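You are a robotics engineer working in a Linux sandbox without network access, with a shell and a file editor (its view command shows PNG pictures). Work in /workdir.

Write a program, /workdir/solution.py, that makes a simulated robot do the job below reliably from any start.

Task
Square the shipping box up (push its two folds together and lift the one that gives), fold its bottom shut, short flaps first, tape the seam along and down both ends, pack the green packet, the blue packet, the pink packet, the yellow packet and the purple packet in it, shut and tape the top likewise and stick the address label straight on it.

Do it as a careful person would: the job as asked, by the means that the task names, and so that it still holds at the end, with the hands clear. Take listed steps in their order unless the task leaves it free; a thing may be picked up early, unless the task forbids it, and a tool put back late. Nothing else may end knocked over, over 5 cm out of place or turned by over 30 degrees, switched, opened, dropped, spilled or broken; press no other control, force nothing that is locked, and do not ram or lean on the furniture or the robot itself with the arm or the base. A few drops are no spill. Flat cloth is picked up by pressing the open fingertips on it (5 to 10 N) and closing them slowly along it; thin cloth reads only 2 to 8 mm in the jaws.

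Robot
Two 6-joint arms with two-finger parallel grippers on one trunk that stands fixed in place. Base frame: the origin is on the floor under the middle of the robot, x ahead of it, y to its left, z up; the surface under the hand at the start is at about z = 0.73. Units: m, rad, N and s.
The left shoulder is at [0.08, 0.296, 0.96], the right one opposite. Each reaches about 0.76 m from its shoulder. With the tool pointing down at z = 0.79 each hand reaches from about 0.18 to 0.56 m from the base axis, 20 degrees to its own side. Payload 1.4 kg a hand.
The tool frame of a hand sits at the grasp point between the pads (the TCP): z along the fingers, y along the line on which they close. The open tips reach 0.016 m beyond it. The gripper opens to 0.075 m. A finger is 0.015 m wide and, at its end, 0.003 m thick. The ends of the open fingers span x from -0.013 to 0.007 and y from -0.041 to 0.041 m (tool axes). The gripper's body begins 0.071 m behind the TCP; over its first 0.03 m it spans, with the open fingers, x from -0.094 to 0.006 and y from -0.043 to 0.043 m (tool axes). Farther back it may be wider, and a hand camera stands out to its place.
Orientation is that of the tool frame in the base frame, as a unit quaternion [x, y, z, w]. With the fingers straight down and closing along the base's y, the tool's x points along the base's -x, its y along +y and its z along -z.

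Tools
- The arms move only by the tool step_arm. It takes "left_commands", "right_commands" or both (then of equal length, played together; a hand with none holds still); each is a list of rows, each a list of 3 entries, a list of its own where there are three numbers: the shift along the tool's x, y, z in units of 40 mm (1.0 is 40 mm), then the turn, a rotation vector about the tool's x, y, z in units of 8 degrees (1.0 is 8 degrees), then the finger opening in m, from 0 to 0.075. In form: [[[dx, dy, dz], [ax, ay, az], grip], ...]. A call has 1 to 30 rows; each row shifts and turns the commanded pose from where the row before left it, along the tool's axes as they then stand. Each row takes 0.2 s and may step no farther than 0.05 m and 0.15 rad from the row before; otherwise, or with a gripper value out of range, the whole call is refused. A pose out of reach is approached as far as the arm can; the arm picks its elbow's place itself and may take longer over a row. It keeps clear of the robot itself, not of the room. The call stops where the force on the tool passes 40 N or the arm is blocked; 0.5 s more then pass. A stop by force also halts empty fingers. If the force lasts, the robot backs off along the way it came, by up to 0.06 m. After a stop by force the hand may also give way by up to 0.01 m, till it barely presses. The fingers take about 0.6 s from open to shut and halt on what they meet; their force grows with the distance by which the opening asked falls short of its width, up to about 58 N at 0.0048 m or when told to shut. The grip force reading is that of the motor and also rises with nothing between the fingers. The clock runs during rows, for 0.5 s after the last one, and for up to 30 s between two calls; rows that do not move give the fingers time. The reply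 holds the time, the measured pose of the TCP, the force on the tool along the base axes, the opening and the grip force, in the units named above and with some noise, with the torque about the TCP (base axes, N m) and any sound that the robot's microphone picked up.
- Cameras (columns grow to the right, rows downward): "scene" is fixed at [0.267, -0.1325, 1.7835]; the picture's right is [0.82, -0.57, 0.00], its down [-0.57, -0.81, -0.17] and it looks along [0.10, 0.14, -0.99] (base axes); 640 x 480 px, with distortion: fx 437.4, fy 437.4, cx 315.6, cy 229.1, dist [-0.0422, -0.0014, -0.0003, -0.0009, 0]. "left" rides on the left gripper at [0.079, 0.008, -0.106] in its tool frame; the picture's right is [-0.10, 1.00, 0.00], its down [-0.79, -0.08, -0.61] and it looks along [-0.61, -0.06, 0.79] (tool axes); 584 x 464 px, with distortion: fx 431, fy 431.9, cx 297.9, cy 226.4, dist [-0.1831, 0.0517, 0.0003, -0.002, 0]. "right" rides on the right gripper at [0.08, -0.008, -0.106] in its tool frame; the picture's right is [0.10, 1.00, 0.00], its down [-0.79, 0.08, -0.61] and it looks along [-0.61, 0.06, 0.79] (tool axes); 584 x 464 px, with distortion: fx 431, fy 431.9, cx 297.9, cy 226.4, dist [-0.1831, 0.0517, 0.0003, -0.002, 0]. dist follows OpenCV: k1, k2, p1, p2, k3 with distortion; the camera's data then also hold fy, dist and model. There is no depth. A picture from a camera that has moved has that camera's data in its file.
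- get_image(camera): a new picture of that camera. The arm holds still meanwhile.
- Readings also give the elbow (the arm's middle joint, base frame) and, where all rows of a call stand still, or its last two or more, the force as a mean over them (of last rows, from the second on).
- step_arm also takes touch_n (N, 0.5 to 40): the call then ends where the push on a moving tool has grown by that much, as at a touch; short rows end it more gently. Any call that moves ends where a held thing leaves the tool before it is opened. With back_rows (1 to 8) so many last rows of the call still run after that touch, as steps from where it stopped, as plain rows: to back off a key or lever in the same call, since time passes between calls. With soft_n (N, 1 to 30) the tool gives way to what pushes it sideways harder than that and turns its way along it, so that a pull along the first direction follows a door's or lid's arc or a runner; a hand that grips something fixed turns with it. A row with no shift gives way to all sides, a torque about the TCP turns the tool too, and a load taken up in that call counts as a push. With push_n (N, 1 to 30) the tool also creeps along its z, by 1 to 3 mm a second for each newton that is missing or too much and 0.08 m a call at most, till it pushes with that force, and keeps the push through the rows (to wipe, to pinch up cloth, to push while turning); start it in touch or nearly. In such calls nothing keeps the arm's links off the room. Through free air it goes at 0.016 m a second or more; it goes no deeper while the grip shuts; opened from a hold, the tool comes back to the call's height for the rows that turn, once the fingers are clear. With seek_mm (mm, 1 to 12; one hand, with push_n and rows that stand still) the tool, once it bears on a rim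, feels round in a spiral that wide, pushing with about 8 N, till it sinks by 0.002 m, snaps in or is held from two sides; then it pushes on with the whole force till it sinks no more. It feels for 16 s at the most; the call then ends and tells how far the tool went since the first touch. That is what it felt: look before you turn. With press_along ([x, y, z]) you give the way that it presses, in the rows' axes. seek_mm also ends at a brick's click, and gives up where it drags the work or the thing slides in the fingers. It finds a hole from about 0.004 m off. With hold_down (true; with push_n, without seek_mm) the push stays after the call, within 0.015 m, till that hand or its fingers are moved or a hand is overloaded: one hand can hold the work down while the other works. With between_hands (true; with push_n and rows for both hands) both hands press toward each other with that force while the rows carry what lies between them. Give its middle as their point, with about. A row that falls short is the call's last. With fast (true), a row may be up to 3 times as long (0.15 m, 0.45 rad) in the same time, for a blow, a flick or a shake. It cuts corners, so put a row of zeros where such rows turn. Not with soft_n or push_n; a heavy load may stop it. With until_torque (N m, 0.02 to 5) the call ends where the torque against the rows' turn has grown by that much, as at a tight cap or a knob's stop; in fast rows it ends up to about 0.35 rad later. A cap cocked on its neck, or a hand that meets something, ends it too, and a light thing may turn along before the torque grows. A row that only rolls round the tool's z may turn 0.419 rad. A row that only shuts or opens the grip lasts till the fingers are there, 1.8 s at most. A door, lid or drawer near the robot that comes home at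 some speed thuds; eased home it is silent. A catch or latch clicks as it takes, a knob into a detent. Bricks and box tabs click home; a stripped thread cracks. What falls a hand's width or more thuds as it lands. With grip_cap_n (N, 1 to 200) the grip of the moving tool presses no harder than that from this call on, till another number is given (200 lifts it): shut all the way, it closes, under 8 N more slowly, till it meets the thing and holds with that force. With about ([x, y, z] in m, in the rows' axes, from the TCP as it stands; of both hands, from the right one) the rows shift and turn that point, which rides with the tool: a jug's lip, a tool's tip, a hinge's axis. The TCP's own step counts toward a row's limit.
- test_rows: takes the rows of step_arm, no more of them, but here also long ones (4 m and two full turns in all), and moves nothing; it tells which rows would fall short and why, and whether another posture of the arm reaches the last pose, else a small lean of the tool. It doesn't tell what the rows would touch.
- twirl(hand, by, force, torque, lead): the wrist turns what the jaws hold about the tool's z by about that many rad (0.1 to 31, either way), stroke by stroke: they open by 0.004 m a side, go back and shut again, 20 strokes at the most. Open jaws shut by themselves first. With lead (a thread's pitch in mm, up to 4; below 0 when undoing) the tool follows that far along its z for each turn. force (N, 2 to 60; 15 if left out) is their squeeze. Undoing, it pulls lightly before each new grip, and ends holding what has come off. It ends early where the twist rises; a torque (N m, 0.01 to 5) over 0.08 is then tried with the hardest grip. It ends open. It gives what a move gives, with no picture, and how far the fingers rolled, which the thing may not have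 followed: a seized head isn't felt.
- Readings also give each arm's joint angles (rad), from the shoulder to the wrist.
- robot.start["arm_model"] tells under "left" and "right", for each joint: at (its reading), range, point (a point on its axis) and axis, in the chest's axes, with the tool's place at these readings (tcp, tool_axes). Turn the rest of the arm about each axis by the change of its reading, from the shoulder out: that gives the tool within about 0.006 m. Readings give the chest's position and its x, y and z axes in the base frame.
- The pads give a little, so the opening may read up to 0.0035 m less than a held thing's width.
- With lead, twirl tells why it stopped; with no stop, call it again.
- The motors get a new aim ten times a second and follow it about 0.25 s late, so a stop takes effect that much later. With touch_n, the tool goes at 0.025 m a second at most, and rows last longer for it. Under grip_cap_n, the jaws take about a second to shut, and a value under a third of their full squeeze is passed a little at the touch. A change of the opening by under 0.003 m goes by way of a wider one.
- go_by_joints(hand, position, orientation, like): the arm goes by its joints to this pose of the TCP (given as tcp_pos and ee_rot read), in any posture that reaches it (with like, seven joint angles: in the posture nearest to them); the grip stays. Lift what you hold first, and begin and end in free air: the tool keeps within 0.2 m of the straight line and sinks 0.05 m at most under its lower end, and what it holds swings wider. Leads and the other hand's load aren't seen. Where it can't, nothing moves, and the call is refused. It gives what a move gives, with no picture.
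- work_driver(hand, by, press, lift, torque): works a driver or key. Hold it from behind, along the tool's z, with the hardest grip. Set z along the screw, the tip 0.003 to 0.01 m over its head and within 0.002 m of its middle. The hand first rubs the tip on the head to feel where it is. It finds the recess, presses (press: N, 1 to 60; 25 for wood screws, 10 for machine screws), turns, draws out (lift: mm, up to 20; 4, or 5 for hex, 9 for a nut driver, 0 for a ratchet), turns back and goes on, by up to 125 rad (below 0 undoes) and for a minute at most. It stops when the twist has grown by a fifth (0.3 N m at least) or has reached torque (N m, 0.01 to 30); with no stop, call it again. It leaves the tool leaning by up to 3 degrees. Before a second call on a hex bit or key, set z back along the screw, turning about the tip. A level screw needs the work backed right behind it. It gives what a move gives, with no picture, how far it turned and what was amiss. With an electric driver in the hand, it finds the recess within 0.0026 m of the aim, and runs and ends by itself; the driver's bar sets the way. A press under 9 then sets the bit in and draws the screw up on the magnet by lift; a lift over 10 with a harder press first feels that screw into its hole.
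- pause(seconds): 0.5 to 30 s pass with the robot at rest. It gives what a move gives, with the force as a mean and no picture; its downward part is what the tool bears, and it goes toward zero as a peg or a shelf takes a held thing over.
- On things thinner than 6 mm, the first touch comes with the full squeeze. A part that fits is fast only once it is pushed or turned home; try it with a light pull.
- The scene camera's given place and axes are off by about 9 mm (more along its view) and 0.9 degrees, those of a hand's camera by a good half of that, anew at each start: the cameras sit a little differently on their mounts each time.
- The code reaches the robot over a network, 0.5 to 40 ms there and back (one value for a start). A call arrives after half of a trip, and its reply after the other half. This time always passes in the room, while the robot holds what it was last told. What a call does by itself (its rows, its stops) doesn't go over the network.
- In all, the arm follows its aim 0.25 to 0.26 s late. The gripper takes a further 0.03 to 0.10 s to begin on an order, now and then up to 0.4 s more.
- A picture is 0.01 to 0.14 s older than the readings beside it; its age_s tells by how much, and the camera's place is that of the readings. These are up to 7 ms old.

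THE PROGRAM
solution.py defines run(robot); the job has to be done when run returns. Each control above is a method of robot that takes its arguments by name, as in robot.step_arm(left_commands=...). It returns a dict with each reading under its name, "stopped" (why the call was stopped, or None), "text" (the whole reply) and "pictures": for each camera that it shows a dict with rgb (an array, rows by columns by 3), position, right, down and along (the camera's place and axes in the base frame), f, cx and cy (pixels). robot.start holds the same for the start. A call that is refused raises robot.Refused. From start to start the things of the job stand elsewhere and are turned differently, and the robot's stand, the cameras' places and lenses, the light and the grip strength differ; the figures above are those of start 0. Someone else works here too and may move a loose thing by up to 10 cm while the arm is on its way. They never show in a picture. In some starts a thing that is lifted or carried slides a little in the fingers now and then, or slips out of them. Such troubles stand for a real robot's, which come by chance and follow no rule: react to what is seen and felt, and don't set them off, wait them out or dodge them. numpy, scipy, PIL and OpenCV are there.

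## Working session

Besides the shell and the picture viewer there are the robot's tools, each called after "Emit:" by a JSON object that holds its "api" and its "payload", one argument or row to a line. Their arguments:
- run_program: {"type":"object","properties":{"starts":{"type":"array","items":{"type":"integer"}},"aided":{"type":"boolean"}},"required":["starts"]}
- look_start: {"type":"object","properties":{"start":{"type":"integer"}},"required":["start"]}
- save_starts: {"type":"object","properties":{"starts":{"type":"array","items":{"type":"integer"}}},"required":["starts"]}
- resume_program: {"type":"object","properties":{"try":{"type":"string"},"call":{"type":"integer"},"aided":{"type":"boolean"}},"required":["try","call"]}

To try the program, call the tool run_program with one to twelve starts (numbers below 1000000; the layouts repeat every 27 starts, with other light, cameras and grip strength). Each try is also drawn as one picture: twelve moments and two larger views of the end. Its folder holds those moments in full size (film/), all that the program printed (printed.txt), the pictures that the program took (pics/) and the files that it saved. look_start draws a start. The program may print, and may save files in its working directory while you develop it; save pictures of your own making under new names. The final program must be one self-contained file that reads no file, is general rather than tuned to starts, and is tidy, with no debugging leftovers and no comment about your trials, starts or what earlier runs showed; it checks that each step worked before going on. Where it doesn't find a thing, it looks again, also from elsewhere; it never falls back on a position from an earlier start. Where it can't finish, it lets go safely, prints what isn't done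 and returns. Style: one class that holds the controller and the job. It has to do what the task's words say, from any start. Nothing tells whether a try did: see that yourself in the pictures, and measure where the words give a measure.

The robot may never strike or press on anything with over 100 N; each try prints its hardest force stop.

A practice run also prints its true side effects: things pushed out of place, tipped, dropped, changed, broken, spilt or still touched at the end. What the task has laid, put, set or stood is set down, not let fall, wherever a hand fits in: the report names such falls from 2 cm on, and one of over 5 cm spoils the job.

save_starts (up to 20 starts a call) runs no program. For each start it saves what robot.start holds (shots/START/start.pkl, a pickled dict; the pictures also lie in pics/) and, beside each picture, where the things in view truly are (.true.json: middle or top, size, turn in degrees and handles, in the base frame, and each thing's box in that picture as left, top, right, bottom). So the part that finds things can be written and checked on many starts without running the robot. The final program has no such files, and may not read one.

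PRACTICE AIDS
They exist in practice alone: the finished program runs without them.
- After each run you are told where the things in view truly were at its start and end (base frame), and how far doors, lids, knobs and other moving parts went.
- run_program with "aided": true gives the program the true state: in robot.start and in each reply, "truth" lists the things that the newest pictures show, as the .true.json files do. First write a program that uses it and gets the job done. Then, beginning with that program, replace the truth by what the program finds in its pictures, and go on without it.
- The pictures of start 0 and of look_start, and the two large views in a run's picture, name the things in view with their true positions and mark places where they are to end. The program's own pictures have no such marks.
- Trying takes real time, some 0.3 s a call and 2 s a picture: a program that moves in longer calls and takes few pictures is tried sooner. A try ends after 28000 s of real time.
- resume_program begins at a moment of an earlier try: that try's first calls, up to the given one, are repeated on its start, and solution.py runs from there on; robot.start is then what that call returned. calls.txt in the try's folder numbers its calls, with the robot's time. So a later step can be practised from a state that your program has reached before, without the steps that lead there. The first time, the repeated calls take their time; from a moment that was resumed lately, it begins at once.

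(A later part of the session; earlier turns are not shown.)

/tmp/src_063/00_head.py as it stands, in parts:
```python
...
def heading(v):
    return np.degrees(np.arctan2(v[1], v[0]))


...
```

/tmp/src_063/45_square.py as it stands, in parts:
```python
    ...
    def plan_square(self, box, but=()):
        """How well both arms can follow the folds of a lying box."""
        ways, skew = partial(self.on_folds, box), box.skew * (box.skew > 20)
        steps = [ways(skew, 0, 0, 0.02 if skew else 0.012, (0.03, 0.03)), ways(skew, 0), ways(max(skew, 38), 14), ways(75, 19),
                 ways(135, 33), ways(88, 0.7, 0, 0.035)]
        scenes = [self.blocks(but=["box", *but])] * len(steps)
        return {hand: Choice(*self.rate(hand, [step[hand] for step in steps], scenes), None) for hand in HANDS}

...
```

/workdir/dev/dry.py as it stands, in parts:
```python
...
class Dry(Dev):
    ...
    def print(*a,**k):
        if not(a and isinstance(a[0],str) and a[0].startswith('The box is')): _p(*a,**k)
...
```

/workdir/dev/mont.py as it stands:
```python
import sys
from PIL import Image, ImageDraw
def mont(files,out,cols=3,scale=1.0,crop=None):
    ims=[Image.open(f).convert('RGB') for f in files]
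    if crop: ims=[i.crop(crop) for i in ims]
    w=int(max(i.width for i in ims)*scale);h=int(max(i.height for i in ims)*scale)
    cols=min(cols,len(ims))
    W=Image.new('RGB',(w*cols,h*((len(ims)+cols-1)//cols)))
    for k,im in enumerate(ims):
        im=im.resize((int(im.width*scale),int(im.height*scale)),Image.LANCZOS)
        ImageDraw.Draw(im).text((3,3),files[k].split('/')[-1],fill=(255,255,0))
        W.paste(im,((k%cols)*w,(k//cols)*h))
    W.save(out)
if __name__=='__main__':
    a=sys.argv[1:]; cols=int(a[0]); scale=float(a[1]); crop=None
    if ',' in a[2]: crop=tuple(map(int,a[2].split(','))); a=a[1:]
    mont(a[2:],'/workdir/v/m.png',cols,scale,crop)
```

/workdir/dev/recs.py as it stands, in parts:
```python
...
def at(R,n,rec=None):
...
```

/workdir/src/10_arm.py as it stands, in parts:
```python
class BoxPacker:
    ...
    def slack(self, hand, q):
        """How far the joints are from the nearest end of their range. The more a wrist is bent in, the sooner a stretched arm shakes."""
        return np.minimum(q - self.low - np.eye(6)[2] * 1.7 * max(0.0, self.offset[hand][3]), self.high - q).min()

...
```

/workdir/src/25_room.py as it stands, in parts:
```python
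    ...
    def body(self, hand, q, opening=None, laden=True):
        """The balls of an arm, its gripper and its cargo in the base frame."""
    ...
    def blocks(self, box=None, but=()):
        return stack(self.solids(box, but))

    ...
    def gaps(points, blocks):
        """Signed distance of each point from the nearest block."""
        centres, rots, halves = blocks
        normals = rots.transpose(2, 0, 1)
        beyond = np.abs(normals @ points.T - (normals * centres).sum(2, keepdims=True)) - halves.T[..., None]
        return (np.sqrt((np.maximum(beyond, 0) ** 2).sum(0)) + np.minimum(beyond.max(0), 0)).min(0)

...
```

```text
truly, parts that move: shipping box left bottom flap turns from 90 (shut) to 0 (open) degrees: 0 at the start, 0 to 151.5 on the way, 89.8 at the end; shipping box front bottom flap turns from 90 (shut) to 0 (open) degrees: 0 at the start, -1.5 to 90.3 on the way, 90.1 at the end; shipping box left wall turns from 90 (shut) to 0 (open) degrees: 2 at the start, 2 to 135 on the way, 88.4 at the end; shipping box back bottom flap turns from 90 (shut) to 0 (open) degrees: 0 at the start, -1.5 to 90.3 on the way, 90 at the end; shipping box left top flap turns from 90 (shut) to 0 (open) degrees: 0 at the start, 0 to 150.5 on the way, 91 at the end; shipping box front top flap turns from 90 (shut) to 0 (open) degrees: 0 at the start, -0.1 to 90.3 on the way, 90.3 at the end; shipping box back wall turns from 90 (shut) to 0 (open) degrees: 178 at the start, 45 to 178 on the way, 91.6 at the end; shipping box back top flap turns from 90 (shut) to 0 (open) degrees: 0 at the start, -1.3 to 90.3 on the way, 90.2 at the end
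packing the yellow packet: there is no room to get at the yellow packet
packing the purple packet: stopped in row 16 (right hand): the held thing left the tool; the commanded pose is now the measured one
sealing the top: a pose is out of reach
sealing the top: a pose is out of the left arm's reach
sealing the top: a pose is out of reach

start 156: the program ran to its end; ended at 267 s after 141 calls; force stops 0; side effects: none; picture: runs/063_start156/film.png
truly, at the start (base frame, m): shipping box middle [0.371, 0.285, 0.732], turned -90.0 degrees; green packet middle [0.58, 0.377, 0.746], turned -16.0 degrees; shipping box inside top [0.326, 0.285, 0.818], turned -90.0 degrees; blue packet middle [0.568, 0.235, 0.745], turned 173.0 degrees; pink packet middle [0.6, 0.14, 0.742], turned -133.0 degrees; yellow packet middle [0.485, -0.073, 0.744], turned 112.0 degrees; purple packet middle [0.245, -0.098, 0.742], turned 101.0 degrees; address label middle [0.339, -0.076, 0.805], turned -89.0 degrees; shipping box left bottom flap middle [0.28, 0.32, 0.739], turned to 0.0 degrees (shut 90.0, open 0.0); shipping box left wall middle [0.37, 0.32, 0.739], turned to 2.0 degrees (shut 90.0, open 0.0); shipping box front bottom flap middle [0.277, 0.285, 0.732], turned to 0.0 degrees (shut 90.0, open 0.0); red rag middle [0.455, -0.538, 0.747]; shipping box left top flap middle [0.46, 0.321, 0.739], turned to 0.0 degrees (shut 90.0, open 0.0); shipping box front top flap middle [0.464, 0.286, 0.732], turned to 0.0 degrees (shut 90.0, open 0.0); shipping box back bottom flap middle [0.277, 0.115, 0.742], turned to 0.0 degrees (shut 90.0, open 0.0); shipping box back wall middle [0.371, 0.115, 0.742], turned to 178.0 degrees (shut 90.0, open 0.0)
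truly, at the end (base frame, m): shipping box middle [0.385, 0.35, 0.732], turned -89.0 degrees; green packet middle [0.58, 0.377, 0.746], turned -16.0 degrees; shipping box inside top [0.34, 0.349, 0.818], turned -89.0 degrees; blue packet middle [0.568, 0.235, 0.745], turned 173.0 degrees; pink packet middle [0.6, 0.14, 0.742], turned -133.0 degrees; yellow packet middle [0.485, -0.073, 0.744], turned 112.0 degrees; purple packet middle [0.245, -0.098, 0.742], turned 101.0 degrees; address label middle [0.339, -0.076, 0.805], turned -89.0 degrees; shipping box left bottom flap middle [0.294, 0.383, 0.739], turned to 0.0 degrees (shut 90.0, open 0.0); shipping box front bottom flap middle [0.291, 0.348, 0.732], turned to 0.1 degrees (shut 90.0, open 0.0); shipping box left wall middle [0.384, 0.385, 0.739], turned to 2.0 degrees (shut 90.0, open 0.0); red tape gun middle [0.408, 0.53, 0.759], turned 16.0 degrees; shipping box left top flap middle [0.474, 0.387, 0.739], turned to 0.0 degrees (shut 90.0, open 0.0); shipping box back bottom flap middle [0.295, 0.178, 0.742], turned to 0.0 degrees (shut 90.0, open 0.0); shipping box front top flap middle [0.479, 0.352, 0.732], turned to 0.0 degrees (shut 90.0, open 0.0); red rag middle [0.455, -0.538, 0.747]
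truly, parts that move: shipping box left bottom flap turns from 90 (shut) to 0 (open) degrees: 0 at the start, 0 to 0 on the way, 0 at the end; shipping box left wall turns from 90 (shut) to 0 (open) degrees: 2 at the start, 2 to 2 on the way, 2 at the end; shipping box front bottom flap turns from 90 (shut) to 0 (open) degrees: 0 at the start, 0 to 0.1 on the way, 0.1 at the end; shipping box left top flap turns from 90 (shut) to 0 (open) degrees: 0 at the start, 0 to 0 on the way, 0 at the end; shipping box front top flap turns from 90 (shut) to 0 (open) degrees: 0 at the start, 0 to 0 on the way, 0 at the end; shipping box back bottom flap turns from 90 (shut) to 0 (open) degrees: 0 at the start, 0 to 0 on the way, 0 at the end; shipping box back wall turns from 90 (shut) to 0 (open) degrees: 178 at the start, 178 to 178 on the way, 178 at the end; shipping box back top flap turns from 90 (shut) to 0 (open) degrees: 0 at the start, 0 to 0 on the way, 0 at the end
squaring the box: there is no room to get at the box
squaring the box: there is no room to get at the box
squaring the box: there is no room to get at the box
squaring the box: there is no room to get at the box
squaring the box: there is no room to get at the box
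squaring the box: there is no room to get at the box
squaring the box: there is no room to get at the box
Not done: squaring the box, sealing the bottom, laying the tape gun down, turning the box over, packing the green packet, packing the blue packet, packing the pink packet, packing the yellow packet, packing the purple packet, sealing the top, laying the tape gun down, sticking the label

start 158: the program ran to its end; ended at 303 s after 146 calls; force stops 0; side effects: none; picture: runs/063_start158/film.png
truly, at the start (base frame, m): shipping box middle [0.378, 0.262, 0.732], turned -83.0 degrees; green packet middle [0.573, 0.345, 0.746], turned -95.0 degrees; shipping box inside top [0.334, 0.257, 0.818], turned -83.0 degrees; blue packet middle [0.613, 0.163, 0.745], turned -99.0 degrees; pink packet middle [0.611, 0.054, 0.742], turned -127.0 degrees; yellow packet middle [0.56, -0.042, 0.744], turned 11.0 degrees; purple packet middle [0.256, -0.107, 0.742], turned 31.0 degrees; address label middle [0.43, -0.15, 0.805], turned -90.0 degrees; red rag middle [0.455, -0.588, 0.747]; shipping box left bottom flap middle [0.284, 0.286, 0.739], turned to 0.0 degrees (shut 90.0, open 0.0); shipping box front bottom flap middle [0.285, 0.25, 0.732], turned to 0.0 degrees (shut 90.0, open 0.0); shipping box left wall middle [0.374, 0.297, 0.739], turned to 2.0 degrees (shut 90.0, open 0.0); white rag tray middle [0.585, -0.585, 0.742], turned -90.0 degrees; label feeder middle [0.456, -0.15, 0.767], turned -90.0 degrees; shipping box left top flap middle [0.463, 0.309, 0.739], turned to 0.0 degrees (shut 90.0, open 0.0); shipping box back bottom flap middle [0.307, 0.082, 0.742], turned to 0.0 degrees (shut 90.0, open 0.0)
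truly, at the end (base frame, m): shipping box middle [0.397, 0.315, 0.732], turned -93.0 degrees; green packet middle [0.573, 0.345, 0.746], turned -95.0 degrees; shipping box inside top [0.353, 0.317, 0.818], turned -93.0 degrees; blue packet middle [0.613, 0.163, 0.745], turned -99.0 degrees; pink packet middle [0.611, 0.054, 0.742], turned -127.0 degrees; yellow packet middle [0.56, -0.042, 0.744], turned 11.0 degrees; purple packet middle [0.256, -0.107, 0.742], turned 31.0 degrees; address label middle [0.43, -0.15, 0.805], turned -90.0 degrees; shipping box left bottom flap middle [0.309, 0.355, 0.739], turned to 0.0 degrees (shut 90.0, open 0.0); shipping box front bottom flap middle [0.304, 0.32, 0.732], turned to 0.1 degrees (shut 90.0, open 0.0); shipping box left wall middle [0.399, 0.35, 0.739], turned to 2.0 degrees (shut 90.0, open 0.0); red tape gun middle [0.477, 0.471, 0.762], turned -2.0 degrees; shipping box left top flap middle [0.489, 0.346, 0.738], turned to 0.4 degrees (shut 90.0, open 0.0); tub's lid middle [-0.01, 0.698, 1.048], turned 90.0 degrees; shipping box back bottom flap middle [0.295, 0.15, 0.742], turned to 0.0 degrees (shut 90.0, open 0.0); shipping box front top flap middle [0.491, 0.31, 0.732], turned to -0.0 degrees (shut 90.0, open 0.0)
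truly, parts that move: shipping box left bottom flap turns from 90 (shut) to 0 (open) degrees: 0 at the start, 0 to 0 on the way, 0 at the end; shipping box front bottom flap turns from 90 (shut) to 0 (open) degrees: 0 at the start, 0 to 0.1 on the way, 0.1 at the end; shipping box left wall turns from 90 (shut) to 0 (open) degrees: 2 at the start, 2 to 2 on the way, 2 at the end; shipping box left top flap turns from 90 (shut) to 0 (open) degrees: 0 at the start, 0 to 0.4 on the way, 0.4 at the end; shipping box back bottom flap turns from 90 (shut) to 0 (open) degrees: 0 at the start, 0 to 0 on the way, 0 at the end; shipping box front top flap turns from 90 (shut) to 0 (open) degrees: 0 at the start, 0 to 0 on the way, -0 at the end; shipping box back top flap turns from 90 (shut) to 0 (open) degrees: 0 at the start, 0 to 0 on the way, 0 at the end; shipping box back wall turns from 90 (shut) to 0 (open) degrees: 178 at the start, 178 to 178 on the way, 178 at the end
squaring the box: there is no room to get at the box
squaring the box: there is no room to get at the box
squaring the box: there is no room to get at the box
squaring the box: there is no room to get at the box
squaring the box: there is no room to get at the box
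squaring the box: there is no room to get at the box
squaring the box: there is no room to get at the box
Not done: squaring the box, sealing the bottom, laying the tape gun down, turning the box over, packing the green packet, packing the blue packet, packing the pink packet, packing the yellow packet, packing the purple packet, sealing the top, laying the tape gun down, sticking the label

start 160: the program ran to its end; ended at 1083 s after 439 calls; force stops 0; side effects: none; picture: runs/063_start160/film.png
truly, at the start (base frame, m): shipping box middle [0.364, 0.192, 0.732], turned -74.0 degrees; green packet middle [0.609, 0.263, 0.746], turned -98.0 degrees; shipping box inside top [0.321, 0.18, 0.818], turned -74.0 degrees; blue packet middle [0.646, 0.142, 0.745], turned -87.0 degrees; pink packet middle [0.639, 0.046, 0.742], turned -15.0 degrees; yellow packet middle [0.631, -0.15, 0.744], turned -139.0 degrees; purple packet middle [0.351, -0.196, 0.742], turned -110.0 degrees; address label middle [0.458, -0.169, 0.805], turned -91.0 degrees; shipping box left wall middle [0.354, 0.226, 0.739], turned to 2.0 degrees (shut 90.0, open 0.0); shipping box left bottom flap middle [0.268, 0.2, 0.739], turned to 0.0 degrees (shut 90.0, open 0.0); shipping box front bottom flap middle [0.274, 0.166, 0.732], turned to 0.0 degrees (shut 90.0, open 0.0); shipping box left top flap middle [0.44, 0.251, 0.739], turned to 0.0 degrees (shut 90.0, open 0.0); shipping box front top flap middle [0.454, 0.219, 0.732], turned to 0.0 degrees (shut 90.0, open 0.0); shipping box back wall middle [0.412, 0.029, 0.742], turned to 178.0 degrees (shut 90.0, open 0.0); shipping box back bottom flap middle [0.322, 0.003, 0.742], turned to 0.0 degrees (shut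 90.0, open 0.0); shipping box back top flap middle [0.502, 0.056, 0.742], turned to 0.0 degrees (shut 90.0, open 0.0)
truly, at the end (base frame, m): shipping box middle [0.365, 0.191, 0.782], turned 37.0 degrees; address label middle [0.389, 0.146, 0.835], turned -53.0 degrees; shipping box front top flap middle [0.391, 0.156, 0.833], turned to 90.2 degrees (shut 90.0, open 0.0); shipping box right top flap middle [0.481, 0.169, 0.829], turned to 90.0 degrees (shut 90.0, open 0.0); shipping box left top flap middle [0.355, 0.075, 0.828], turned to 91.1 degrees (shut 90.0, open 0.0); label feeder middle [0.484, -0.169, 0.767], turned -91.0 degrees; red tape gun middle [0.536, 0.443, 0.759], turned 17.0 degrees; shipping box back top flap middle [0.445, 0.087, 0.833], turned to 90.1 degrees (shut 90.0, open 0.0); shipping box right wall middle [0.515, 0.195, 0.782], turned to 89.4 degrees (shut 90.0, open 0.0)
truly, parts that move: shipping box left wall turns from 90 (shut) to 0 (open) degrees: 2 at the start, 2 to 135 on the way, 89.4 at the end; shipping box left bottom flap turns from 90 (shut) to 0 (open) degrees: 0 at the start, 0 to 144.7 on the way, 89.8 at the end; shipping box front bottom flap turns from 90 (shut) to 0 (open) degrees: 0 at the start, -1.4 to 90.3 on the way, 90.1 at the end; shipping box left top flap turns from 90 (shut) to 0 (open) degrees: 0 at the start, -0.1 to 150.4 on the way, 91.1 at the end; shipping box front top flap turns from 90 (shut) to 0 (open) degrees: 0 at the start, 0 to 90.3 on the way, 90.2 at the end; shipping box back wall turns from 90 (shut) to 0 (open) degrees: 178 at the start, 45 to 178 on the way, 90.6 at the end; shipping box back bottom flap turns from 90 (shut) to 0 (open) degrees: 0 at the start, -1.4 to 90.3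 on the way, 90 at the end; shipping box back top flap turns from 90 (shut) to 0 (open) degrees: 0 at the start, -0.4 to 90.3 on the way, 90.1 at the end
sealing the bottom: not where it was: box
The box is packed, taped and labelled.

start 161: the program ran to its end; ended at 1162 s after 506 calls; force stops 0; side effects: none; picture: runs/063_start161/film.png
truly, at the start (base frame, m): shipping box middle [0.415, 0.185, 0.732], turned -90.0 degrees; green packet middle [0.61, 0.27, 0.746], turned -87.0 degrees; shipping box inside top [0.37, 0.185, 0.818], turned -90.0 degrees; blue packet middle [0.625, 0.159, 0.745], turned 3.0 degrees; pink packet middle [0.607, 0.05, 0.742], turned 109.0 degrees; yellow packet middle [0.648, -0.1, 0.744], turned 85.0 degrees; purple packet middle [0.373, -0.187, 0.742], turned 156.0 degrees; address label middle [0.48, -0.2, 0.805], turned -90.0 degrees; shipping box left bottom flap middle [0.325, 0.22, 0.739], turned to 0.0 degrees (shut 90.0, open 0.0); shipping box front bottom flap middle [0.321, 0.185, 0.732], turned to 0.0 degrees (shut 90.0, open 0.0); shipping box left wall middle [0.415, 0.22, 0.739], turned to 2.0 degrees (shut 90.0, open 0.0); shipping box left top flap middle [0.505, 0.22, 0.739], turned to 0.0 degrees (shut 90.0, open 0.0); shipping box front top flap middle [0.509, 0.185, 0.732], turned to 0.0 degrees (shut 90.0, open 0.0); shipping box back bottom flap middle [0.321, 0.015, 0.742], turned to 0.0 degrees (shut 90.0, open 0.0); red rag middle [0.505, -0.638, 0.747]; shipping box back wall middle [0.415, 0.015, 0.742], turned to 178.0 degrees (shut 90.0, open 0.0)
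truly, at the end (base frame, m): shipping box middle [0.373, 0.154, 0.782], turned 29.0 degrees; address label middle [0.393, 0.11, 0.835], turned -61.0 degrees; red tape gun middle [0.352, 0.521, 0.759], turned -88.0 degrees; small tub middle [0.04, 0.648, 1.0], turned 90.0 degrees; shipping box front top flap middle [0.394, 0.117, 0.833], turned to 90.3 degrees (shut 90.0, open 0.0); shipping box right top flap middle [0.486, 0.117, 0.828], turned to 91.1 degrees (shut 90.0, open 0.0); shipping box left top flap middle [0.348, 0.042, 0.828], turned to 91.8 degrees (shut 90.0, open 0.0); label feeder middle [0.506, -0.2, 0.767], turned -90.0 degrees
truly, parts that move: shipping box left bottom flap turns from 90 (shut) to 0 (open) degrees: 0 at the start, 0 to 154.1 on the way, 89.7 at the end; shipping box front bottom flap turns from 90 (shut) to 0 (open) degrees: 0 at the start, -1.4 to 90.4 on the way, 90 at the end; shipping box left wall turns from 90 (shut) to 0 (open) degrees: 2 at the start, 2 to 135 on the way, 88.7 at the end; shipping box left top flap turns from 90 (shut) to 0 (open) degrees: 0 at the start, 0 to 151.6 on the way, 91.8 at the end; shipping box front top flap turns from 90 (shut) to 0 (open) degrees: 0 at the start, -0.1 to 90.4 on the way, 90.3 at the end; shipping box back bottom flap turns from 90 (shut) to 0 (open) degrees: 0 at the start, -1.5 to 90.3 on the way, 90 at the end; shipping box back wall turns from 90 (shut) to 0 (open) degrees: 178 at the start, 45 to 178 on the way, 91.3 at the end; shipping box back top flap turns from 90 (shut) to 0 (open) degrees: 0 at the start, -1.2 to 90.3 on the way, 90.1 at the end
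packing the pink packet: the fingers have missed the pink packet
laying the tape gun down: stopped in row 26 (left hand): the held thing left the tool; the commanded pose is now the measured one
putting the gun back: stopped in row 13 (left hand): the arm was blocked (hand on something outside); the commanded pose is now the measured one
putting the gun back: the gun doesn't get back to its place
putting the gun back: the gun doesn't get back to its place
putting the gun back: the gun doesn't get back to its place
putting the gun back: the gun doesn't get back to its place
putting the gun back: the gun doesn't get back to its place
putting the gun back: the gun doesn't get back to its place
Not done: putting the gun back

start 157: the program ran to its end; ended at 1207 s after 485 calls; force stops 0; side effects: none; picture: runs/063_start157/film.png
truly, at the start (base frame, m): shipping box middle [0.412, 0.156, 0.732], turned -83.0 degrees; green packet middle [0.679, 0.279, 0.746], turned -82.0 degrees; shipping box inside top [0.367, 0.151, 0.818], turned -83.0 degrees; blue packet middle [0.686, 0.167, 0.745], turned -100.0 degrees; pink packet middle [0.671, 0.071, 0.742], turned -2.0 degrees; yellow packet middle [0.703, -0.078, 0.744], turned 161.0 degrees; purple packet middle [0.421, -0.203, 0.742], turned -27.0 degrees; address label middle [0.523, -0.191, 0.805], turned -96.0 degrees; shipping box left wall middle [0.407, 0.191, 0.739], turned to 2.0 degrees (shut 90.0, open 0.0); shipping box left bottom flap middle [0.318, 0.18, 0.739], turned to 0.0 degrees (shut 90.0, open 0.0); shipping box front bottom flap middle [0.318, 0.145, 0.732], turned to 0.0 degrees (shut 90.0, open 0.0); shipping box left top flap middle [0.496, 0.202, 0.739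], turned to 0.0 degrees (shut 90.0, open 0.0); shipping box front top flap middle [0.505, 0.167, 0.732], turned to 0.0 degrees (shut 90.0, open 0.0); shipping box back wall middle [0.432, -0.013, 0.742], turned to 178.0 degrees (shut 90.0, open 0.0); shipping box back bottom flap middle [0.339, -0.024, 0.742], turned to 0.0 degrees (shut 90.0, open 0.0); red rag middle [0.555, -0.638, 0.747]
truly, at the end (base frame, m): shipping box middle [0.366, 0.185, 0.782], turned 33.0 degrees; address label middle [0.385, 0.138, 0.835], turned -56.0 degrees; shipping box front top flap middle [0.39, 0.149, 0.833], turned to 90.2 degrees (shut 90.0, open 0.0); shipping box right top flap middle [0.476, 0.155, 0.829], turned to 90.0 degrees (shut 90.0, open 0.0); shipping box left top flap middle [0.347, 0.066, 0.829], turned to 90.9 degrees (shut 90.0, open 0.0); shipping box back top flap middle [0.433, 0.073, 0.833], turned to 90.1 degrees (shut 90.0, open 0.0); shipping box right wall middle [0.513, 0.178, 0.782], turned to 92.1 degrees (shut 90.0, open 0.0)
truly, parts that move: shipping box left wall turns from 90 (shut) to 0 (open) degrees: 2 at the start, 2 to 135 on the way, 92.1 at the end; shipping box left bottom flap turns from 90 (shut) to 0 (open) degrees: 0 at the start, 0 to 151.2 on the way, 89.8 at the end; shipping box front bottom flap turns from 90 (shut) to 0 (open) degrees: 0 at the start, 0 to 90.3 on the way, 90 at the end; shipping box left top flap turns from 90 (shut) to 0 (open) degrees: 0 at the start, -0.1 to 149.9 on the way, 90.9 at the end; shipping box front top flap turns from 90 (shut) to 0 (open) degrees: 0 at the start, -0.4 to 90.3 on the way, 90.2 at the end; shipping box back wall turns from 90 (shut) to 0 (open) degrees: 178 at the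 start, 45 to 178 on the way, 87.9 at the end; shipping box back bottom flap turns from 90 (shut) to 0 (open) degrees: 0 at the start, 0 to 90.3 on the way, 90 at the end; shipping box back top flap turns from 90 (shut) to 0 (open) degrees: 0 at the start, -1.1 to 90.3 on the way, 90.1 at the end
packing the yellow packet: stopped in row 8 (right hand): the held thing left the tool; the commanded pose is now the measured one
The box is packed, taped and labelled.

start 139: the program ran to its end; ended at 1071 s after 437 calls; force stops 0; side effects: none; picture: runs/063_start139/film.png
truly, at the start (base frame, m): shipping box middle [0.439, 0.21, 0.732], turned -80.0 degrees; green packet middle [0.658, 0.253, 0.746], turned 162.0 degrees; shipping box inside top [0.395, 0.202, 0.818], turned -80.0 degrees; blue packet middle [0.655, 0.146, 0.745], turned -121.0 degrees; pink packet middle [0.618, -0.164, 0.742], turned -109.0 degrees; yellow packet middle [0.66, 0.017, 0.744], turned 78.0 degrees; purple packet middle [0.365, -0.197, 0.742], turned -20.0 degrees; address label middle [0.474, -0.183, 0.805], turned -85.0 degrees; shipping box left bottom flap middle [0.344, 0.229, 0.739], turned to 0.0 degrees (shut 90.0, open 0.0); shipping box front bottom flap middle [0.346, 0.194, 0.732], turned to 0.0 degrees (shut 90.0, open 0.0); red rag middle [0.505, -0.638, 0.747]; shipping box back bottom flap middle [0.374, 0.027, 0.742], turned to 0.0 degrees (shut 90.0, open 0.0); shipping box left wall middle [0.433, 0.244, 0.739], turned to 2.0 degrees (shut 90.0, open 0.0); shipping box back wall middle [0.467, 0.042, 0.742], turned to 178.0 degrees (shut 90.0, open 0.0); label feeder middle [0.5, -0.18, 0.767], turned -85.0 degrees; shipping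 box left top flap middle [0.521, 0.259, 0.739], turned to 0.0 degrees (shut 90.0, open 0.0)
truly, at the end (base frame, m): shipping box middle [0.364, 0.184, 0.782], turned 31.0 degrees; address label middle [0.384, 0.143, 0.835], turned -59.0 degrees; tub's lid middle [0.04, 0.648, 1.048], turned 90.0 degrees; small tub middle [0.04, 0.648, 1.0], turned 90.0 degrees; shipping box front top flap middle [0.386, 0.147, 0.833], turned to 90.3 degrees (shut 90.0, open 0.0); red tape gun middle [0.472, 0.451, 0.759], turned 6.0 degrees; shipping box right top flap middle [0.479, 0.151, 0.828], turned to 91.1 degrees (shut 90.0, open 0.0); shipping box left top flap middle [0.343, 0.071, 0.828], turned to 91.2 degrees (shut 90.0, open 0.0); shipping box back top flap middle [0.436, 0.075, 0.833], turned to 90.1 degrees (shut 90.0, open 0.0); shipping box right wall middle [0.515, 0.174, 0.782], turned to 88.2 degrees (shut 90.0, open 0.0)
truly, parts that move: shipping box left bottom flap turns from 90 (shut) to 0 (open) degrees: 0 at the start, 0 to 151 on the way, 89.8 at the end; shipping box front bottom flap turns from 90 (shut) to 0 (open) degrees: 0 at the start, -1.4 to 90.3 on the way, 90.1 at the end; shipping box back bottom flap turns from 90 (shut) to 0 (open) degrees: 0 at the start, -1.5 to 90.3 on the way, 90 at the end; shipping box left wall turns from 90 (shut) to 0 (open) degrees: 2 at the start, 2 to 135 on the way, 88.2 at the end; shipping box back wall turns from 90 (shut) to 0 (open) degrees: 178 at the start, 45 to 178 on the way, 91.8 at the end; shipping box left top flap turns from 90 (shut) to 0 (open) degrees: 0 at the start, 0 to 150.4 on the way, 91.2 at the end; shipping box front top flap turns from 90 (shut) to 0 (open) degrees: 0 at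 the start, -0.2 to 90.3 on the way, 90.3 at the end; shipping box back top flap turns from 90 (shut) to 0 (open) degrees: 0 at the start, -1.2 to 90.3 on the way, 90.1 at the end
The box is packed, taped and labelled.
```

```bash
cd /workdir; cat src/45_square*; for r in 156 158; do grep -E "SETBACK|STEP|APPROACH|SPOT|edge|DRAG" runs/063_start$r/log.txt | cut -c1-260 | head -9; done
```

```text
    # ---------------------------------------------------------------- squaring

    @staticmethod
    def fold_frame(box):
        """The point on the table under the lying box's left fold, and axes that run ahead, to the left and up."""
        frame = about(Z, heading(box.rot[:, 0]) - 90)
        return np.r_[box.centre[:2], TABLE] + frame @ Y * (LENGTH + WIDTH * np.cos(np.radians(box.skew))) / 2, frame

    def on_folds(self, box, skew, tilt, force=0.0, out=0.0, lifts=(0.0045, 0.0045), down=0.0):
        """Waypoints for shut fingertips that push the two folds together, with the box so skewed and its front wall so tilted.

        As it opens, the box is drawn toward the middle, where the right arm can follow it.
        """
        origin, frame = self.fold_frame(box)
        left = LENGTH * np.array([0, np.cos(np.radians(tilt)), np.sin(np.radians(tilt))])
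        right = WIDTH * np.array([0, -np.cos(np.radians(skew - tilt)), np.sin(np.radians(skew - tilt))])
        drawn = np.clip(origin[1] - 0.3, 0, 0.115) * np.clip((skew - max(30, box.skew)) / 60, 0, 1)
        hinge, apart, opened = origin - frame @ Y * (LENGTH + drawn), unit(left - right), np.clip((skew - 20) / 100, 0, 1.1)
        return dict(left=touch(hinge + frame @ (left + apart * [1, 1, 0] * out + Z * lifts[0]),
                               frame @ leaning(10, -27 - 13 * opened, 15), 0.0, -frame @ apart * force - Z * down),
                    right=touch(hinge + frame @ (right - apart * out + Z * lifts[1]),
                                frame @ leaning(24 - 4 * opened, 29 + opened, -18), 0.0, frame @ apart * force - Z * down))

    def plan_square(self, box, but=()):
        """How well both arms can follow the folds of a lying box."""
        ways, skew = partial(self.on_folds, box), box.skew * (box.skew > 20)
        steps = [ways(skew, 0, 0, 0.02 if skew else 0.012, (0.03, 0.03)), ways(skew, 0), ways(max(skew, 38), 14), ways(75, 19),
                 ways(135, 33), ways(88, 0.7, 0, 0.035)]
        scenes = [self.blocks(but=["box", *but])] * len(steps)
        return {hand: Choice(*self.rate(hand, [step[hand] for step in steps], scenes), None) for hand in HANDS}

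    def lay_out(self):
        """Bring the flat box to where it can be squared, with the gun out of the way."""
        def states(x, y, yaw):
            return self.slid(x, y, yaw + 90 - heading(self.box.rot[:, 0]))

        def room(*values):
            way = states(*values)
            squared = self.lying_box(*way[-1].centre[:2], values[2], 90)
            return min(self.box_room(way, ["gun"]), self.box_room([squared], ["gun"]),
                       *(choice.score for choice in self.plan_square(way[-1], ["gun"]).values()))

        low, high = np.array([0.31, 0.13, -15]), np.array([0.44, 0.29, 15])
        for lenience in (0.25, 0.35, 0.45):
            here = (*self.box.centre[:2], heading(self.box.rot[:, 0]) - 90)
            values = self.best_of(lambda floor, *values: (room(*values), None, None), low, high, (0.385, 0.2, 0), 200,
                                  cost=[0.3, 0.6, 0.3] / (high - low)).values
            stay = room(*here) > min(room(*values), 0.9) - lenience and np.all((low - 0.015 < here) & (here < high + 0.015))
            way = states(*(here if stay else values))
            self.stow_gun(max(self.fold_frame(box)[0][1] for box in way) + 0.08)
            if stay:
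                return
            self.slide_flat(way)

    def slide_flat(self, states):
        """Press on the flat box with both hands and draw it over the table."""
        start, end = self.fold_frame(states[0]), self.fold_frame(states[-1])

        def route(x, y, *angles):
            draw = unit(end[0] - start[0] + (end[1] - start[1]) @ [x, y, 0] + 1e-9) * 2.2 - Z * 3.5
            return [touch(origin + frame @ [x, y, z], frame @ leaning(*angles), 0.0, push) for (origin, frame), z, push in (
                (start, 0.04, 0 * Z), (start, 0.018, 0 * Z), (start, 0.009, -3.5 * Z), (start, 0.009, draw), (end, 0.009, draw),
                (end, 0.009, -2 * Z), (end, 0.04, 0 * Z))]

        scenes, cost = [self.blocks(but=["box"])] * 7, np.array([2, 2, 0, 0, 0])
        choices = dict(left=self.choose("left", route, [-0.09, -0.1, 0, -20, -40], [0.0, -0.03, 40, 30, 40], scenes,
                                        first=[-0.03, -0.04, 15, 0, 0], cost=cost),
                       right=self.choose("right", route, [-0.09, -0.37, 0, -20, -40], [0.0, -0.24, 40, 30, 40], scenes,
                                         first=[-0.03, -0.28, 15, 20, 0], cost=cost))
        self.approach("box", **choices)
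        self.box, self.maybe = states[-1], []
        for part, speed in ((slice(1, 2), 0.08), (slice(2, 3), 0.02), (slice(3, None), 0.05)):
            self.move(speed, **{hand: choice.route[part] for hand, choice in choices.items()})
        self.take_stock()

    def span(self):
        return np.linalg.norm(self.tips("left") - self.tips("right"))

    def pop_open(self, ways, height):
        """Push the flat box's folds together and lift them till the walls give. The right fingertip goes so high on its fold."""
        self.move_both(0.02, [ways(0, 0, 0, 0.012, (0.002, 0.002), 2)])
        level = np.array([self.tips(hand)[2] for hand in HANDS]) - TABLE + [0.0, height]
        lifted = partial(ways, 0, 0, out=0.003, lifts=level + [0.03, 0.026])
        self.move_both(0.02, [ways(0, 0, 0, 0.012, level + 0.001), ways(0, 0, 1, 0.003, level), ways(0, 0, 5, 0.003, level)])
        for speed, force in ((0.04, 7), (0.1, 12)):
            if self.span() > 0.395:
                self.move_both(speed, [lifted(force)])
        before = self.span()
        if before > 0.395:
            self.move_both(0.06, [lifted(27)] * 2 + [ways(27, 11, 22), ways(38, 14, 11)])
            if 0.33 < self.span() < before - 0.008:
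                return True
            if self.span() > 0.33:
                self.move_both(0.06, [ways(0, 0, 5, 0.003, level + 0.01), ways(0, 0, 2, 0.003, level + 0.001), ways(0, 0, 0, 0.014, level + 0.003)])
        self.move_both(0.08, [ways(0, 0, 0, 0.014, (0.04, 0.04))])
        return False

    def open_box(self, height):
        """Open the box far beyond square and hold it there till the creases have set, so that it springs back to square."""
        self.approach("box", **self.plan_square(self.box))
        box, ways = self.box, partial(self.on_folds, self.box)
        self.maybe = [self.lying_box(*np.mean([way.place[:2] for way in ways(skew, 0).values()], 0), heading(box.rot[:, 0]) - 90, skew)
                      for skew in (2, 30, 50, 70, 110, 90)]
        if box.skew > 20:
            self.move_both(0.04, [ways(box.skew, 0, 0, 0.015), ways(box.skew, 0, 3), ways(box.skew + 5, 10, 4)])
        elif not self.pop_open(ways, height):
            return
        self.move_both(0.09, [ways(*step) for step in ((55, 16, 6), (75, 19, 4), (95, 23, 3), (115, 28, 3), (135, 33, 4))
                              if step[0] > box.skew + 10])
        self.state = self.robot.pause(seconds=8)
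        self.move_both(0.09, [ways(120, 26, 2), ways(108, 17, 1.5), ways(96, 6, 1), ways(90, 0.7, 0.3), ways(88, 0.7, 0, 0.035),
                              ways(88, 0.7, 0, 0.035, (0.025, 0.025))])
        self.box = self.maybe[-1]

    def square(self):
        """Square the box up; it ends lying on its front wall. From above alone, its skew can't be told from its place."""
        self.take_stock(closely=bool(self.maybe))
        for height in (0.006, 0.0075, 0.0045, 0.006):
            if self.box.skew > 82 or abs(self.box.rot[2, 2]) > 0.5:
                return
            if self.box.skew < 20:
                self.lay_out()
            self.open_box(height)
            self.take_stock(closely=True)
        self.check(self.box.skew > 82, "the box doesn't stay square")
#0 STEP 0 finding the things t=0 cpu=0
#58 edge 0.200 leaflet [0.66  0.146 0.729] box [0.356 0.208 0.736] 1 {'label': [0.33, -0.07], 'gun': [0.39, 0.54], 'green': [0.56, 0.39], 'blue': [0.55, 0.25], 'pink': [0.59, 0.15], 'yellow': [0.47, -0.06], 'purple': [0.23, -0.09]}
#58 STEP 1 squaring the box t=72 cpu=33
#59 APPROACH take_gun gun left 1.00 [ 19.03   0.41   0.01 -12.94]
#72 APPROACH slide_flat box left 1.00 [-0.03 -0.04 15.    0.    0.  ] right 1.00 [-0.03 -0.28 15.   20.    0.  ]
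#82 APPROACH open_box box left 1.50  right -0.22 
#82 SETBACK there is no room to get at the box approach < approach < open_box < square < stand_on_top
#86 APPROACH slide_flat box left 1.00 [-0.03 -0.04 15.    0.    0.  ] right 1.00 [-0.03 -0.28 15.   20.    0.  ]
#96 APPROACH open_box box left 1.50  right -0.01 
#0 STEP 0 finding the things t=0 cpu=0
#58 edge 0.185 leaflet [0.666 0.163 0.729] box [0.38  0.192 0.736] 10 {'label': [0.43, -0.13], 'gun': [0.45, 0.49], 'green': [0.56, 0.37], 'blue': [0.6, 0.19], 'pink': [0.61, 0.08], 'yellow': [0.56, -0.02], 'purple': [0.26, -0.1]}
#58 STEP 1 squaring the box t=71 cpu=26
#59 APPROACH take_gun gun left 1.00 [ 19.27   0.38   0.   -10.52]
#72 APPROACH slide_flat box left 1.00 [-0.03 -0.04 22.76 29.15 11.55] right 1.00 [-0.03 -0.28 15.   20.    0.  ]
#82 APPROACH open_box box left -0.27  right 0.99 
#82 SETBACK there is no room to get at the box approach < approach < open_box < square < stand_on_top
#86 APPROACH slide_flat box left 1.00 [-0.03 -0.04 15.    0.    0.  ] right 1.00 [-0.03 -0.28 15.   20.    0.  ]
#96 APPROACH open_box box left -0.26  right 0.99 
```

```bash
cd /workdir; cat > /tmp/q5.py <<'E'
exec(open('/workdir/dev/recs.py').read())
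def worst(d,hand,q,opening,blocks,names=None):
    B=d.body(hand,q,opening); B=B[B[:,4]>0]; out=[]
    G=np.array([(d.gaps(B[:,:3],tuple(p[i:i+1] for p in blocks))-B[:,3])/B[:,4] for i in range(len(blocks[0]))]); i,k=np.unravel_index(G.argmin(),G.shape)
    return 'share %.2f block at %s ball %d/%d at %s r%.3f slack %.2f'%(G.min(),blocks[0][i].round(2),k,len(B),B[k,:3].round(3),B[k,3],d.slack(hand,q)/0.12)
if __name__=='__main__':
  for r,n in ((156,82),(156,96),(158,82)):
    R='/workdir/runs/063_start%d'%r; d=at(R,n); print(r,n,'box',d.box.centre,heading(d.box.rot[:,0])-90,'offs',np.degrees(d.offset['left']).round(1),np.degrees(d.offset['right']).round(1))
    for h,c in d.plan_square(d.box).items():
        if c.score<0.6:
            for q in c.path: print(h,worst(d,h,q,0.0,d.blocks(but=['box'])),q.round(2))
E
python3 /tmp/q5.py; python3 dev/mont.py 2 1 runs/063_start156/v0082_scene.png runs/063_start158/v0082_scene.png
```

```text
156 82 box [0.37  0.28  0.736] 1.822336219519471 offs [-0.1 -0.  -0.4  3.6  2.6 -2.4] [ 1.  -0.2 -0.6  1.4 -0.2  1.4]
right share 0.04 block at [ 0.35 -0.07  0.77] ball 64/174 at [ 0.342 -0.008  0.803] r0.000 slack 9.16 [ 0.72  0.68  1.96 -0.12  1.46  0.96]
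right share -0.23 block at [ 0.35 -0.07  0.77] ball 84/174 at [ 0.388 -0.01   0.791] r0.000 slack 9.00 [ 0.74  0.77  1.92 -0.18  1.47  0.98]
right share 2.04 block at [ 0.06 -0.3   0.94] ball 154/174 at [ 0.124 -0.238  1.066] r0.040 slack 9.00 [0.73 0.59 1.88 0.04 1.45 0.98]
right share 2.30 block at [ 0.06 -0.3   0.94] ball 154/174 at [ 0.113 -0.251  1.076] r0.040 slack 9.10 [0.7  0.44 1.79 0.3  1.41 0.97]
right share 1.98 block at [ 0.06 -0.3   0.94] ball 154/174 at [ 0.123 -0.222  1.058] r0.040 slack 6.56 [0.85 0.69 1.29 0.55 1.46 1.12]
right share 2.24 block at [ 0.06 -0.3   0.94] ball 154/174 at [ 0.112 -0.246  1.074] r0.040 slack 8.53 [0.76 0.47 1.55 0.51 1.44 1.02]
156 96 box [0.37  0.282 0.736] 2.0334692795246525 offs [-0.1 -0.  -0.4  3.6  2.6 -2.4] [ 1.  -0.2 -0.6  1.4 -0.2  1.4]
right share 0.22 block at [ 0.35 -0.07  0.77] ball 64/174 at [ 0.343 -0.006  0.803] r0.000 slack 9.17 [ 0.72  0.68  1.94 -0.12  1.45  0.96]
right share -0.03 block at [ 0.35 -0.07  0.77] ball 84/174 at [ 0.389 -0.007  0.791] r0.000 slack 9.01 [ 0.74  0.78  1.91 -0.17  1.47  0.98]
right share 2.03 block at [ 0.06 -0.3   0.94] ball 154/174 at [ 0.124 -0.237  1.066] r0.040 slack 9.01 [0.73 0.6  1.87 0.05 1.45 0.98]
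right share 2.28 block at [ 0.06 -0.3   0.94] ball 154/174 at [ 0.113 -0.25   1.075] r0.040 slack 9.10 [0.7  0.45 1.77 0.31 1.41 0.97]
right share 1.98 block at [ 0.06 -0.3   0.94] ball 154/174 at [ 0.123 -0.221  1.058] r0.040 slack 6.42 [0.85 0.7  1.27 0.56 1.46 1.12]
right share 2.22 block at [ 0.06 -0.3   0.94] ball 154/174 at [ 0.113 -0.245  1.074] r0.040 slack 8.49 [0.76 0.48 1.53 0.52 1.44 1.02]
158 82 box [0.375 0.244 0.736] -0.9770195100596624 offs [-1.6  0.2 -0.1  2.3  2.7  2.6] [ 2.5 -0.1 -0.2 -3.4  0.5 -0. ]
left share 1.52 block at [0.49 0.57 0.76] ball 118/174 at [0.454 0.554 0.803] r0.000 slack 5.21 [-0.61  0.88  1.49  0.91  1.07 -0.49]
left share -0.08 block at [0.49 0.57 0.76] ball 118/174 at [0.454 0.542 0.777] r0.000 slack 6.07 [-0.59  0.91  1.55  0.81  1.06 -0.47]
left share 1.97 block at [0.06 0.3  0.94] ball 154/174 at [0.146 0.361 1.053] r0.040 slack 4.93 [-0.56  0.77  1.57  0.94  1.02 -0.43]
left share 2.23 block at [0.06 0.3  0.94] ball 154/174 at [0.141 0.341 1.064] r0.040 slack 5.60 [-0.42  0.64  1.75  0.86  0.93 -0.28]
left share 2.43 block at [0.06 0.3  0.94] ball 154/174 at [0.134 0.329 1.072] r0.040 slack 4.73 [-0.32  0.53  1.76  0.97  0.81 -0.18]
left share 2.10 block at [0.06 0.3  0.94] ball 154/174 at [0.159 0.356 1.044] r0.040 slack 6.76 [-0.47  0.87  1.71  0.73  0.92 -0.35]
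```

View /workdir/v/m.png

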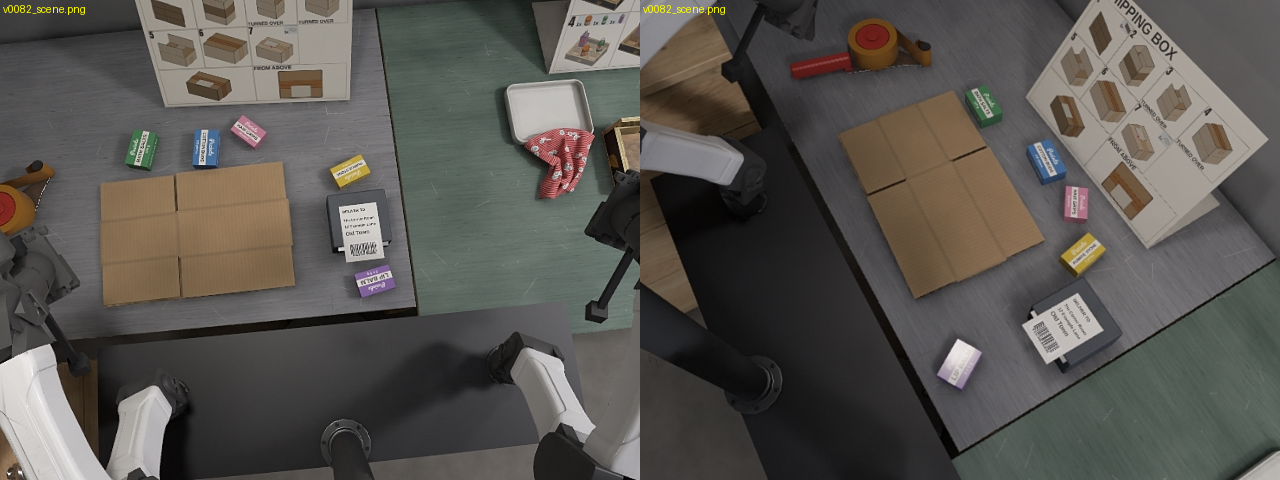

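```bash
cd /workdir; sed -n '/STEP 5/,$p' runs/063_start149/log.txt | grep -v "see box" | cut -c1-210 | sed -n '14,75p'
```

```text
#211       T box [0.352 0.097 0.782] d[-3.  7.  0.] rot[-0.  0.  1.] skew 90 0 0 0 0
#212   steer 501.1 |l [0.27  0.112 0.962] e[-1. -1.  3.] 0.7d F[ 0. -0. -1.] g39.5/0  
#212       T box [0.352 0.097 0.782] d[-3.  7.  0.] rot[-0.  0.  1.] skew 90 0 0 0 0
#214   travel 505.2 |l [0.282 0.398 1.088] e[-3. -0.  2.] 0.7d F[ 1. -0. -0.] g39.5/0  
#215   travel 508.9 |r [ 0.265 -0.414  1.073] e[ 2. -1. -1.] 0.1d F[-1.  0.  1.] g0.1/38  
#216     see gun 1 0.0 SURE merit 2.51 seen 0.51 off [-5.  2.  0.] err [-4. -2.  0.] 0
#216       T box [0.352 0.098 0.782] d[4. 1. 0.] rot[ 0. -0.  0.] skew 90 0 0 0 0
#216 PLACE green left held 0 0.49 [ 3.624  1.196  0.167  0.002  0.009 48.    -7.371 11.016 -0.029  0.033]
#216 PLACE green right held 0 0.50 [ 4.058 -0.874  2.015  0.002  0.01  40.491 -2.796 -4.042 -0.008  0.014]
#216 PLACE green left held -5 0.45 [ 3.355 -0.837 -0.23   0.007  0.01  21.235 24.782 11.113  0.001  0.021]
#216 APPROACH grasp green left 0.83 [ -4.64   7.6  -12.  ]
#217   travel 525.7 |l [0.631 0.241 0.805] e[-8. -4. -3.] 2.2d F[ 2.  0. -1.] g71.6/0  
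#220     see green 2 0.0 SURE merit 2.32 seen 1.00 off [ 3. -0.  0.] err [ 3. -0.  0.] 0
#221   grasp 529.4 |l [0.638 0.239 0.763] e[-4. -4.  1.] 0.9d F[ 0.  0. -1.] g71.6/0  
#221       T box [0.352 0.098 0.782] d[4. 1. 0.] rot[ 0. -0.  0.] skew 90 0 0 0 0
#222   grasp 531.3 |l [0.641 0.24  0.763] e[-2. -4. -0.] 0.7d F[-1.  0. -0.] g55.1/19  
#222       T box [0.352 0.098 0.782] d[4. 1. 0.] rot[ 0. -0.  0.] skew 90 0 0 0 0
#223   grasp 532.5 |l [0.637 0.241 0.802] e[-6. -3. -6.] 1.4d F[-0.  1.  1.] g53.4/19  
#223       T box [0.352 0.098 0.782] d[4. 1. 0.] rot[ 0. -0.  0.] skew 90 0 0 0 0 green in hand [-2.  2. 12.] yaw -85 tilt 1
#224   travel 539.8 |l [0.329 0.112 1.003] e[-6.  3. -4.] 1.6d F[ 1. -1.  0.] g53.2/19  
#225   travel 540.6 |l [0.318 0.111 1.   ] e[-6.  2. -4.] 1.7d F[ 1. -0.  0.] g53.2/18  
#227   set_down 543.3 |l [0.324 0.108 0.917] e[-5.  3. -2.] 1.4d F[ 1. -0.  0.] g53.2/18  
#227       T box [0.352 0.098 0.782] d[ 4.  1. -0.] rot[ 0. -0.  0.] skew 90 0 0 0 0 green in hand [-2.  1. 18.] yaw 67 tilt 24 gr[ -3.  27. 163.] -7/24
#228   set_down 545.6 |l [0.329 0.104 0.831] e[-5.  1. -3.] 0.9d F[1. 0. 0.] g53.2/18  
#228       T box [0.352 0.098 0.782] d[4. 1. 0.] rot[-0. -0.  0.] skew 90 0 0 0 0 green in hand [-1.  1. 17.] yaw 71 tilt 12 gr[-2. 24. 77.] -3/12
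#229   set_down 547.8 |l [0.33  0.103 0.785] e[-5.  1. -1.] 0.7d F[ 1.  0. -1.] g53.2/19  
#229       T box [0.352 0.098 0.782] d[4. 1. 0.] rot[-0.  0.  0.] skew 90 0 0 0 0 green in hand [-0.  0. 18.] yaw 70 tilt 12 gr[-2. 24. 30.] -4/12
#230   set_down 548.7 |l [0.33  0.103 0.785] e[-4.  1.  5.] 0.5d F[ 1.  0. -4.] g49.7/4 stopped in row 2 (left hand): the held thing left the tool; the commanded pose is now the measured one stopped in row 2 (l
#230       T box [0.352 0.098 0.782] d[4. 1. 0.] rot[-0.  0.  0.] skew 90 0 0 0 0 green in hand [ 1. -1. 32.] yaw 74 tilt 0 gr[-2. 25. 16.] -0/0
#230 SETBACK stopped in row 2 (left hand): the held thing left the tool; the commanded pose is now the measured one heed_stop < send < move < set_down < fetch < pack
#230 RECOVER True False
#231   recover 550.4 |l [0.33  0.103 0.784] e[ 0.  1. -1.] 0.2d F[-0. -0.  1.] g49.0/49 |r [ 0.263 -0.415  1.072] e[0. 0. 0.] 0.0d F[0. 0. 0.] g19.8/0  
#231       T box [0.352 0.098 0.782] d[4. 1. 0.] rot[-0.  0.  0.] skew 90 0 0 0 0 green in hand [-0. -1. 31.] yaw 74 tilt 0
#232   back_off 552.2 |l [0.332 0.103 0.823] e[ 1. -1.  1.] 0.4d F[-0.  0.  0.] g0.0/40 stopped in row 4 (left hand): the held thing left the tool; the commanded pose is now the measured one stopped in row 4 (l
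#232       T box [0.352 0.098 0.783] d[4. 1. 0.] rot[-0.  0.  0.] skew 90 0 0 0 0 green in hand [  6. -13.  70.] yaw 73 tilt 0
#233   travel 552.9 |l [0.332 0.103 0.823] e[0. 0. 0.] 0.0d F[0. 0. 0.] g0.0/40  
#234   travel 553.6 |r [ 0.263 -0.415  1.072] e[0. 0. 0.] 0.0d F[0. 0. 0.] g19.8/0  
#235   travel 554.4 |r [ 0.262 -0.413  1.075] e[-1.  0.  1.] 0.2d F[0. 0. 0.] g19.8/0  
#236   travel 565.5 |l [0.549 0.092 0.939] e[-2.  3. -0.] 0.3d F[ 0. -0. -1.] g0.0/40  
#237   travel 567.6 |l [0.635 0.245 0.805] e[-8.  1. -3.] 2.0d F[ 2. -0. -0.] g0.0/40  
#238   set_down 568.3 |l [0.639 0.246 0.801] e[-3.  2. -6.] 1.4d F[ 1. -0.  1.] g0.0/40  
#238       T box [0.352 0.098 0.782] d[4. 1. 0.] rot[0. 0. 0.] skew 90 0 0 0 0 green in hand [ 83. 342.  -9.] yaw 73 tilt 0 gr[ 1. 34. 16.] -1/0
#238 SETBACK in recover a packet has slipped out of the fingers
#238 RECOVER True False
#239   recover 569.9 |l [0.627 0.248 0.788] e[-12.   2. -13.] 3.2d F[ 1. -0. -0.] g0.0/40 |r [ 0.262 -0.411  1.08 ] e[-0.  1.  2.] 0.3d F[ 0. -0. -0.] g27.7/0  
#239       T box [0.352 0.098 0.782] d[4. 1. 0.] rot[0. 0. 0.] skew 90 0 0 0 0 green in hand [ 87. 329.  -3.] yaw 73 tilt 0
#240   back_off 570.7 |l [0.632 0.248 0.788] e[ -6.   2. -13.] 2.0d F[1. 0. 2.] g0.0/40  
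#240       T box [0.352 0.098 0.782] d[4. 1. 0.] rot[0. 0. 0.] skew 90 0 0 0 0
#241   travel 574.1 |l [0.288 0.403 1.086] e[3. 5. 0.] 1.7d F[-2. -2.  1.] g0.0/40  
#242   travel 574.8 |r [ 0.263 -0.413  1.072] e[ 0.  1. -2.] 0.3d F[ 0. -0. -0.] g27.7/0  
#243     see gun 1 0.0 SURE merit 2.45 seen 0.52 off [-5. -4.  0.] err [-4. -9.  0.] 9
#243     see green 1 0.0 no merit -0.54 seen 1.00 off [3. 0. 0.] err [313. 140.  -7.] 18
#243     see green 1 0.01 no merit -0.54 seen 1.00 off [-36.  -3.   0.] err [274. 137.  -7.] 18
#243     see green 1 0.5 no merit 0.00 seen 0.00 off [204. -27.   0.] err [514. 113.  -7.] 29
#243     see green 1 0.5 no merit 0.00 seen 0.00 off [189. -15.   0.] err [499. 125.   2.] 5
#243     see green 1 0.5 no merit 0.00 seen 0.00 off [129.   3.   0.] err [439. 143.  17.] -19
#243       T box [0.352 0.098 0.782] d[4. 1. 0.] rot[-0.  0.  0.] skew 90 0 0 0 0 gr[ 1. 34. 16.] -2/0
#244     see green 1 0.0 no merit -0.54 seen 1.00 off [3. 0. 0.] err [313. 140.  -7.] 18
#244     see green 1 0.01 no merit -0.54 seen 1.00 off [-36.  -3.   0.] err [274. 137.  -7.] 18
#244     see green 1 0.5 no merit 0.00 seen 0.00 off [204. -27.   0.] err [514. 113.  -7.] 29
#244     see green 1 0.5 no merit 0.00 seen 0.00 off [189. -15.   0.] err [499. 125.   2.] 5
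#244     see green 1 0.5 no merit 0.00 seen 0.00 off [129.   3.   0.] err [439. 143.  17.] -19
```

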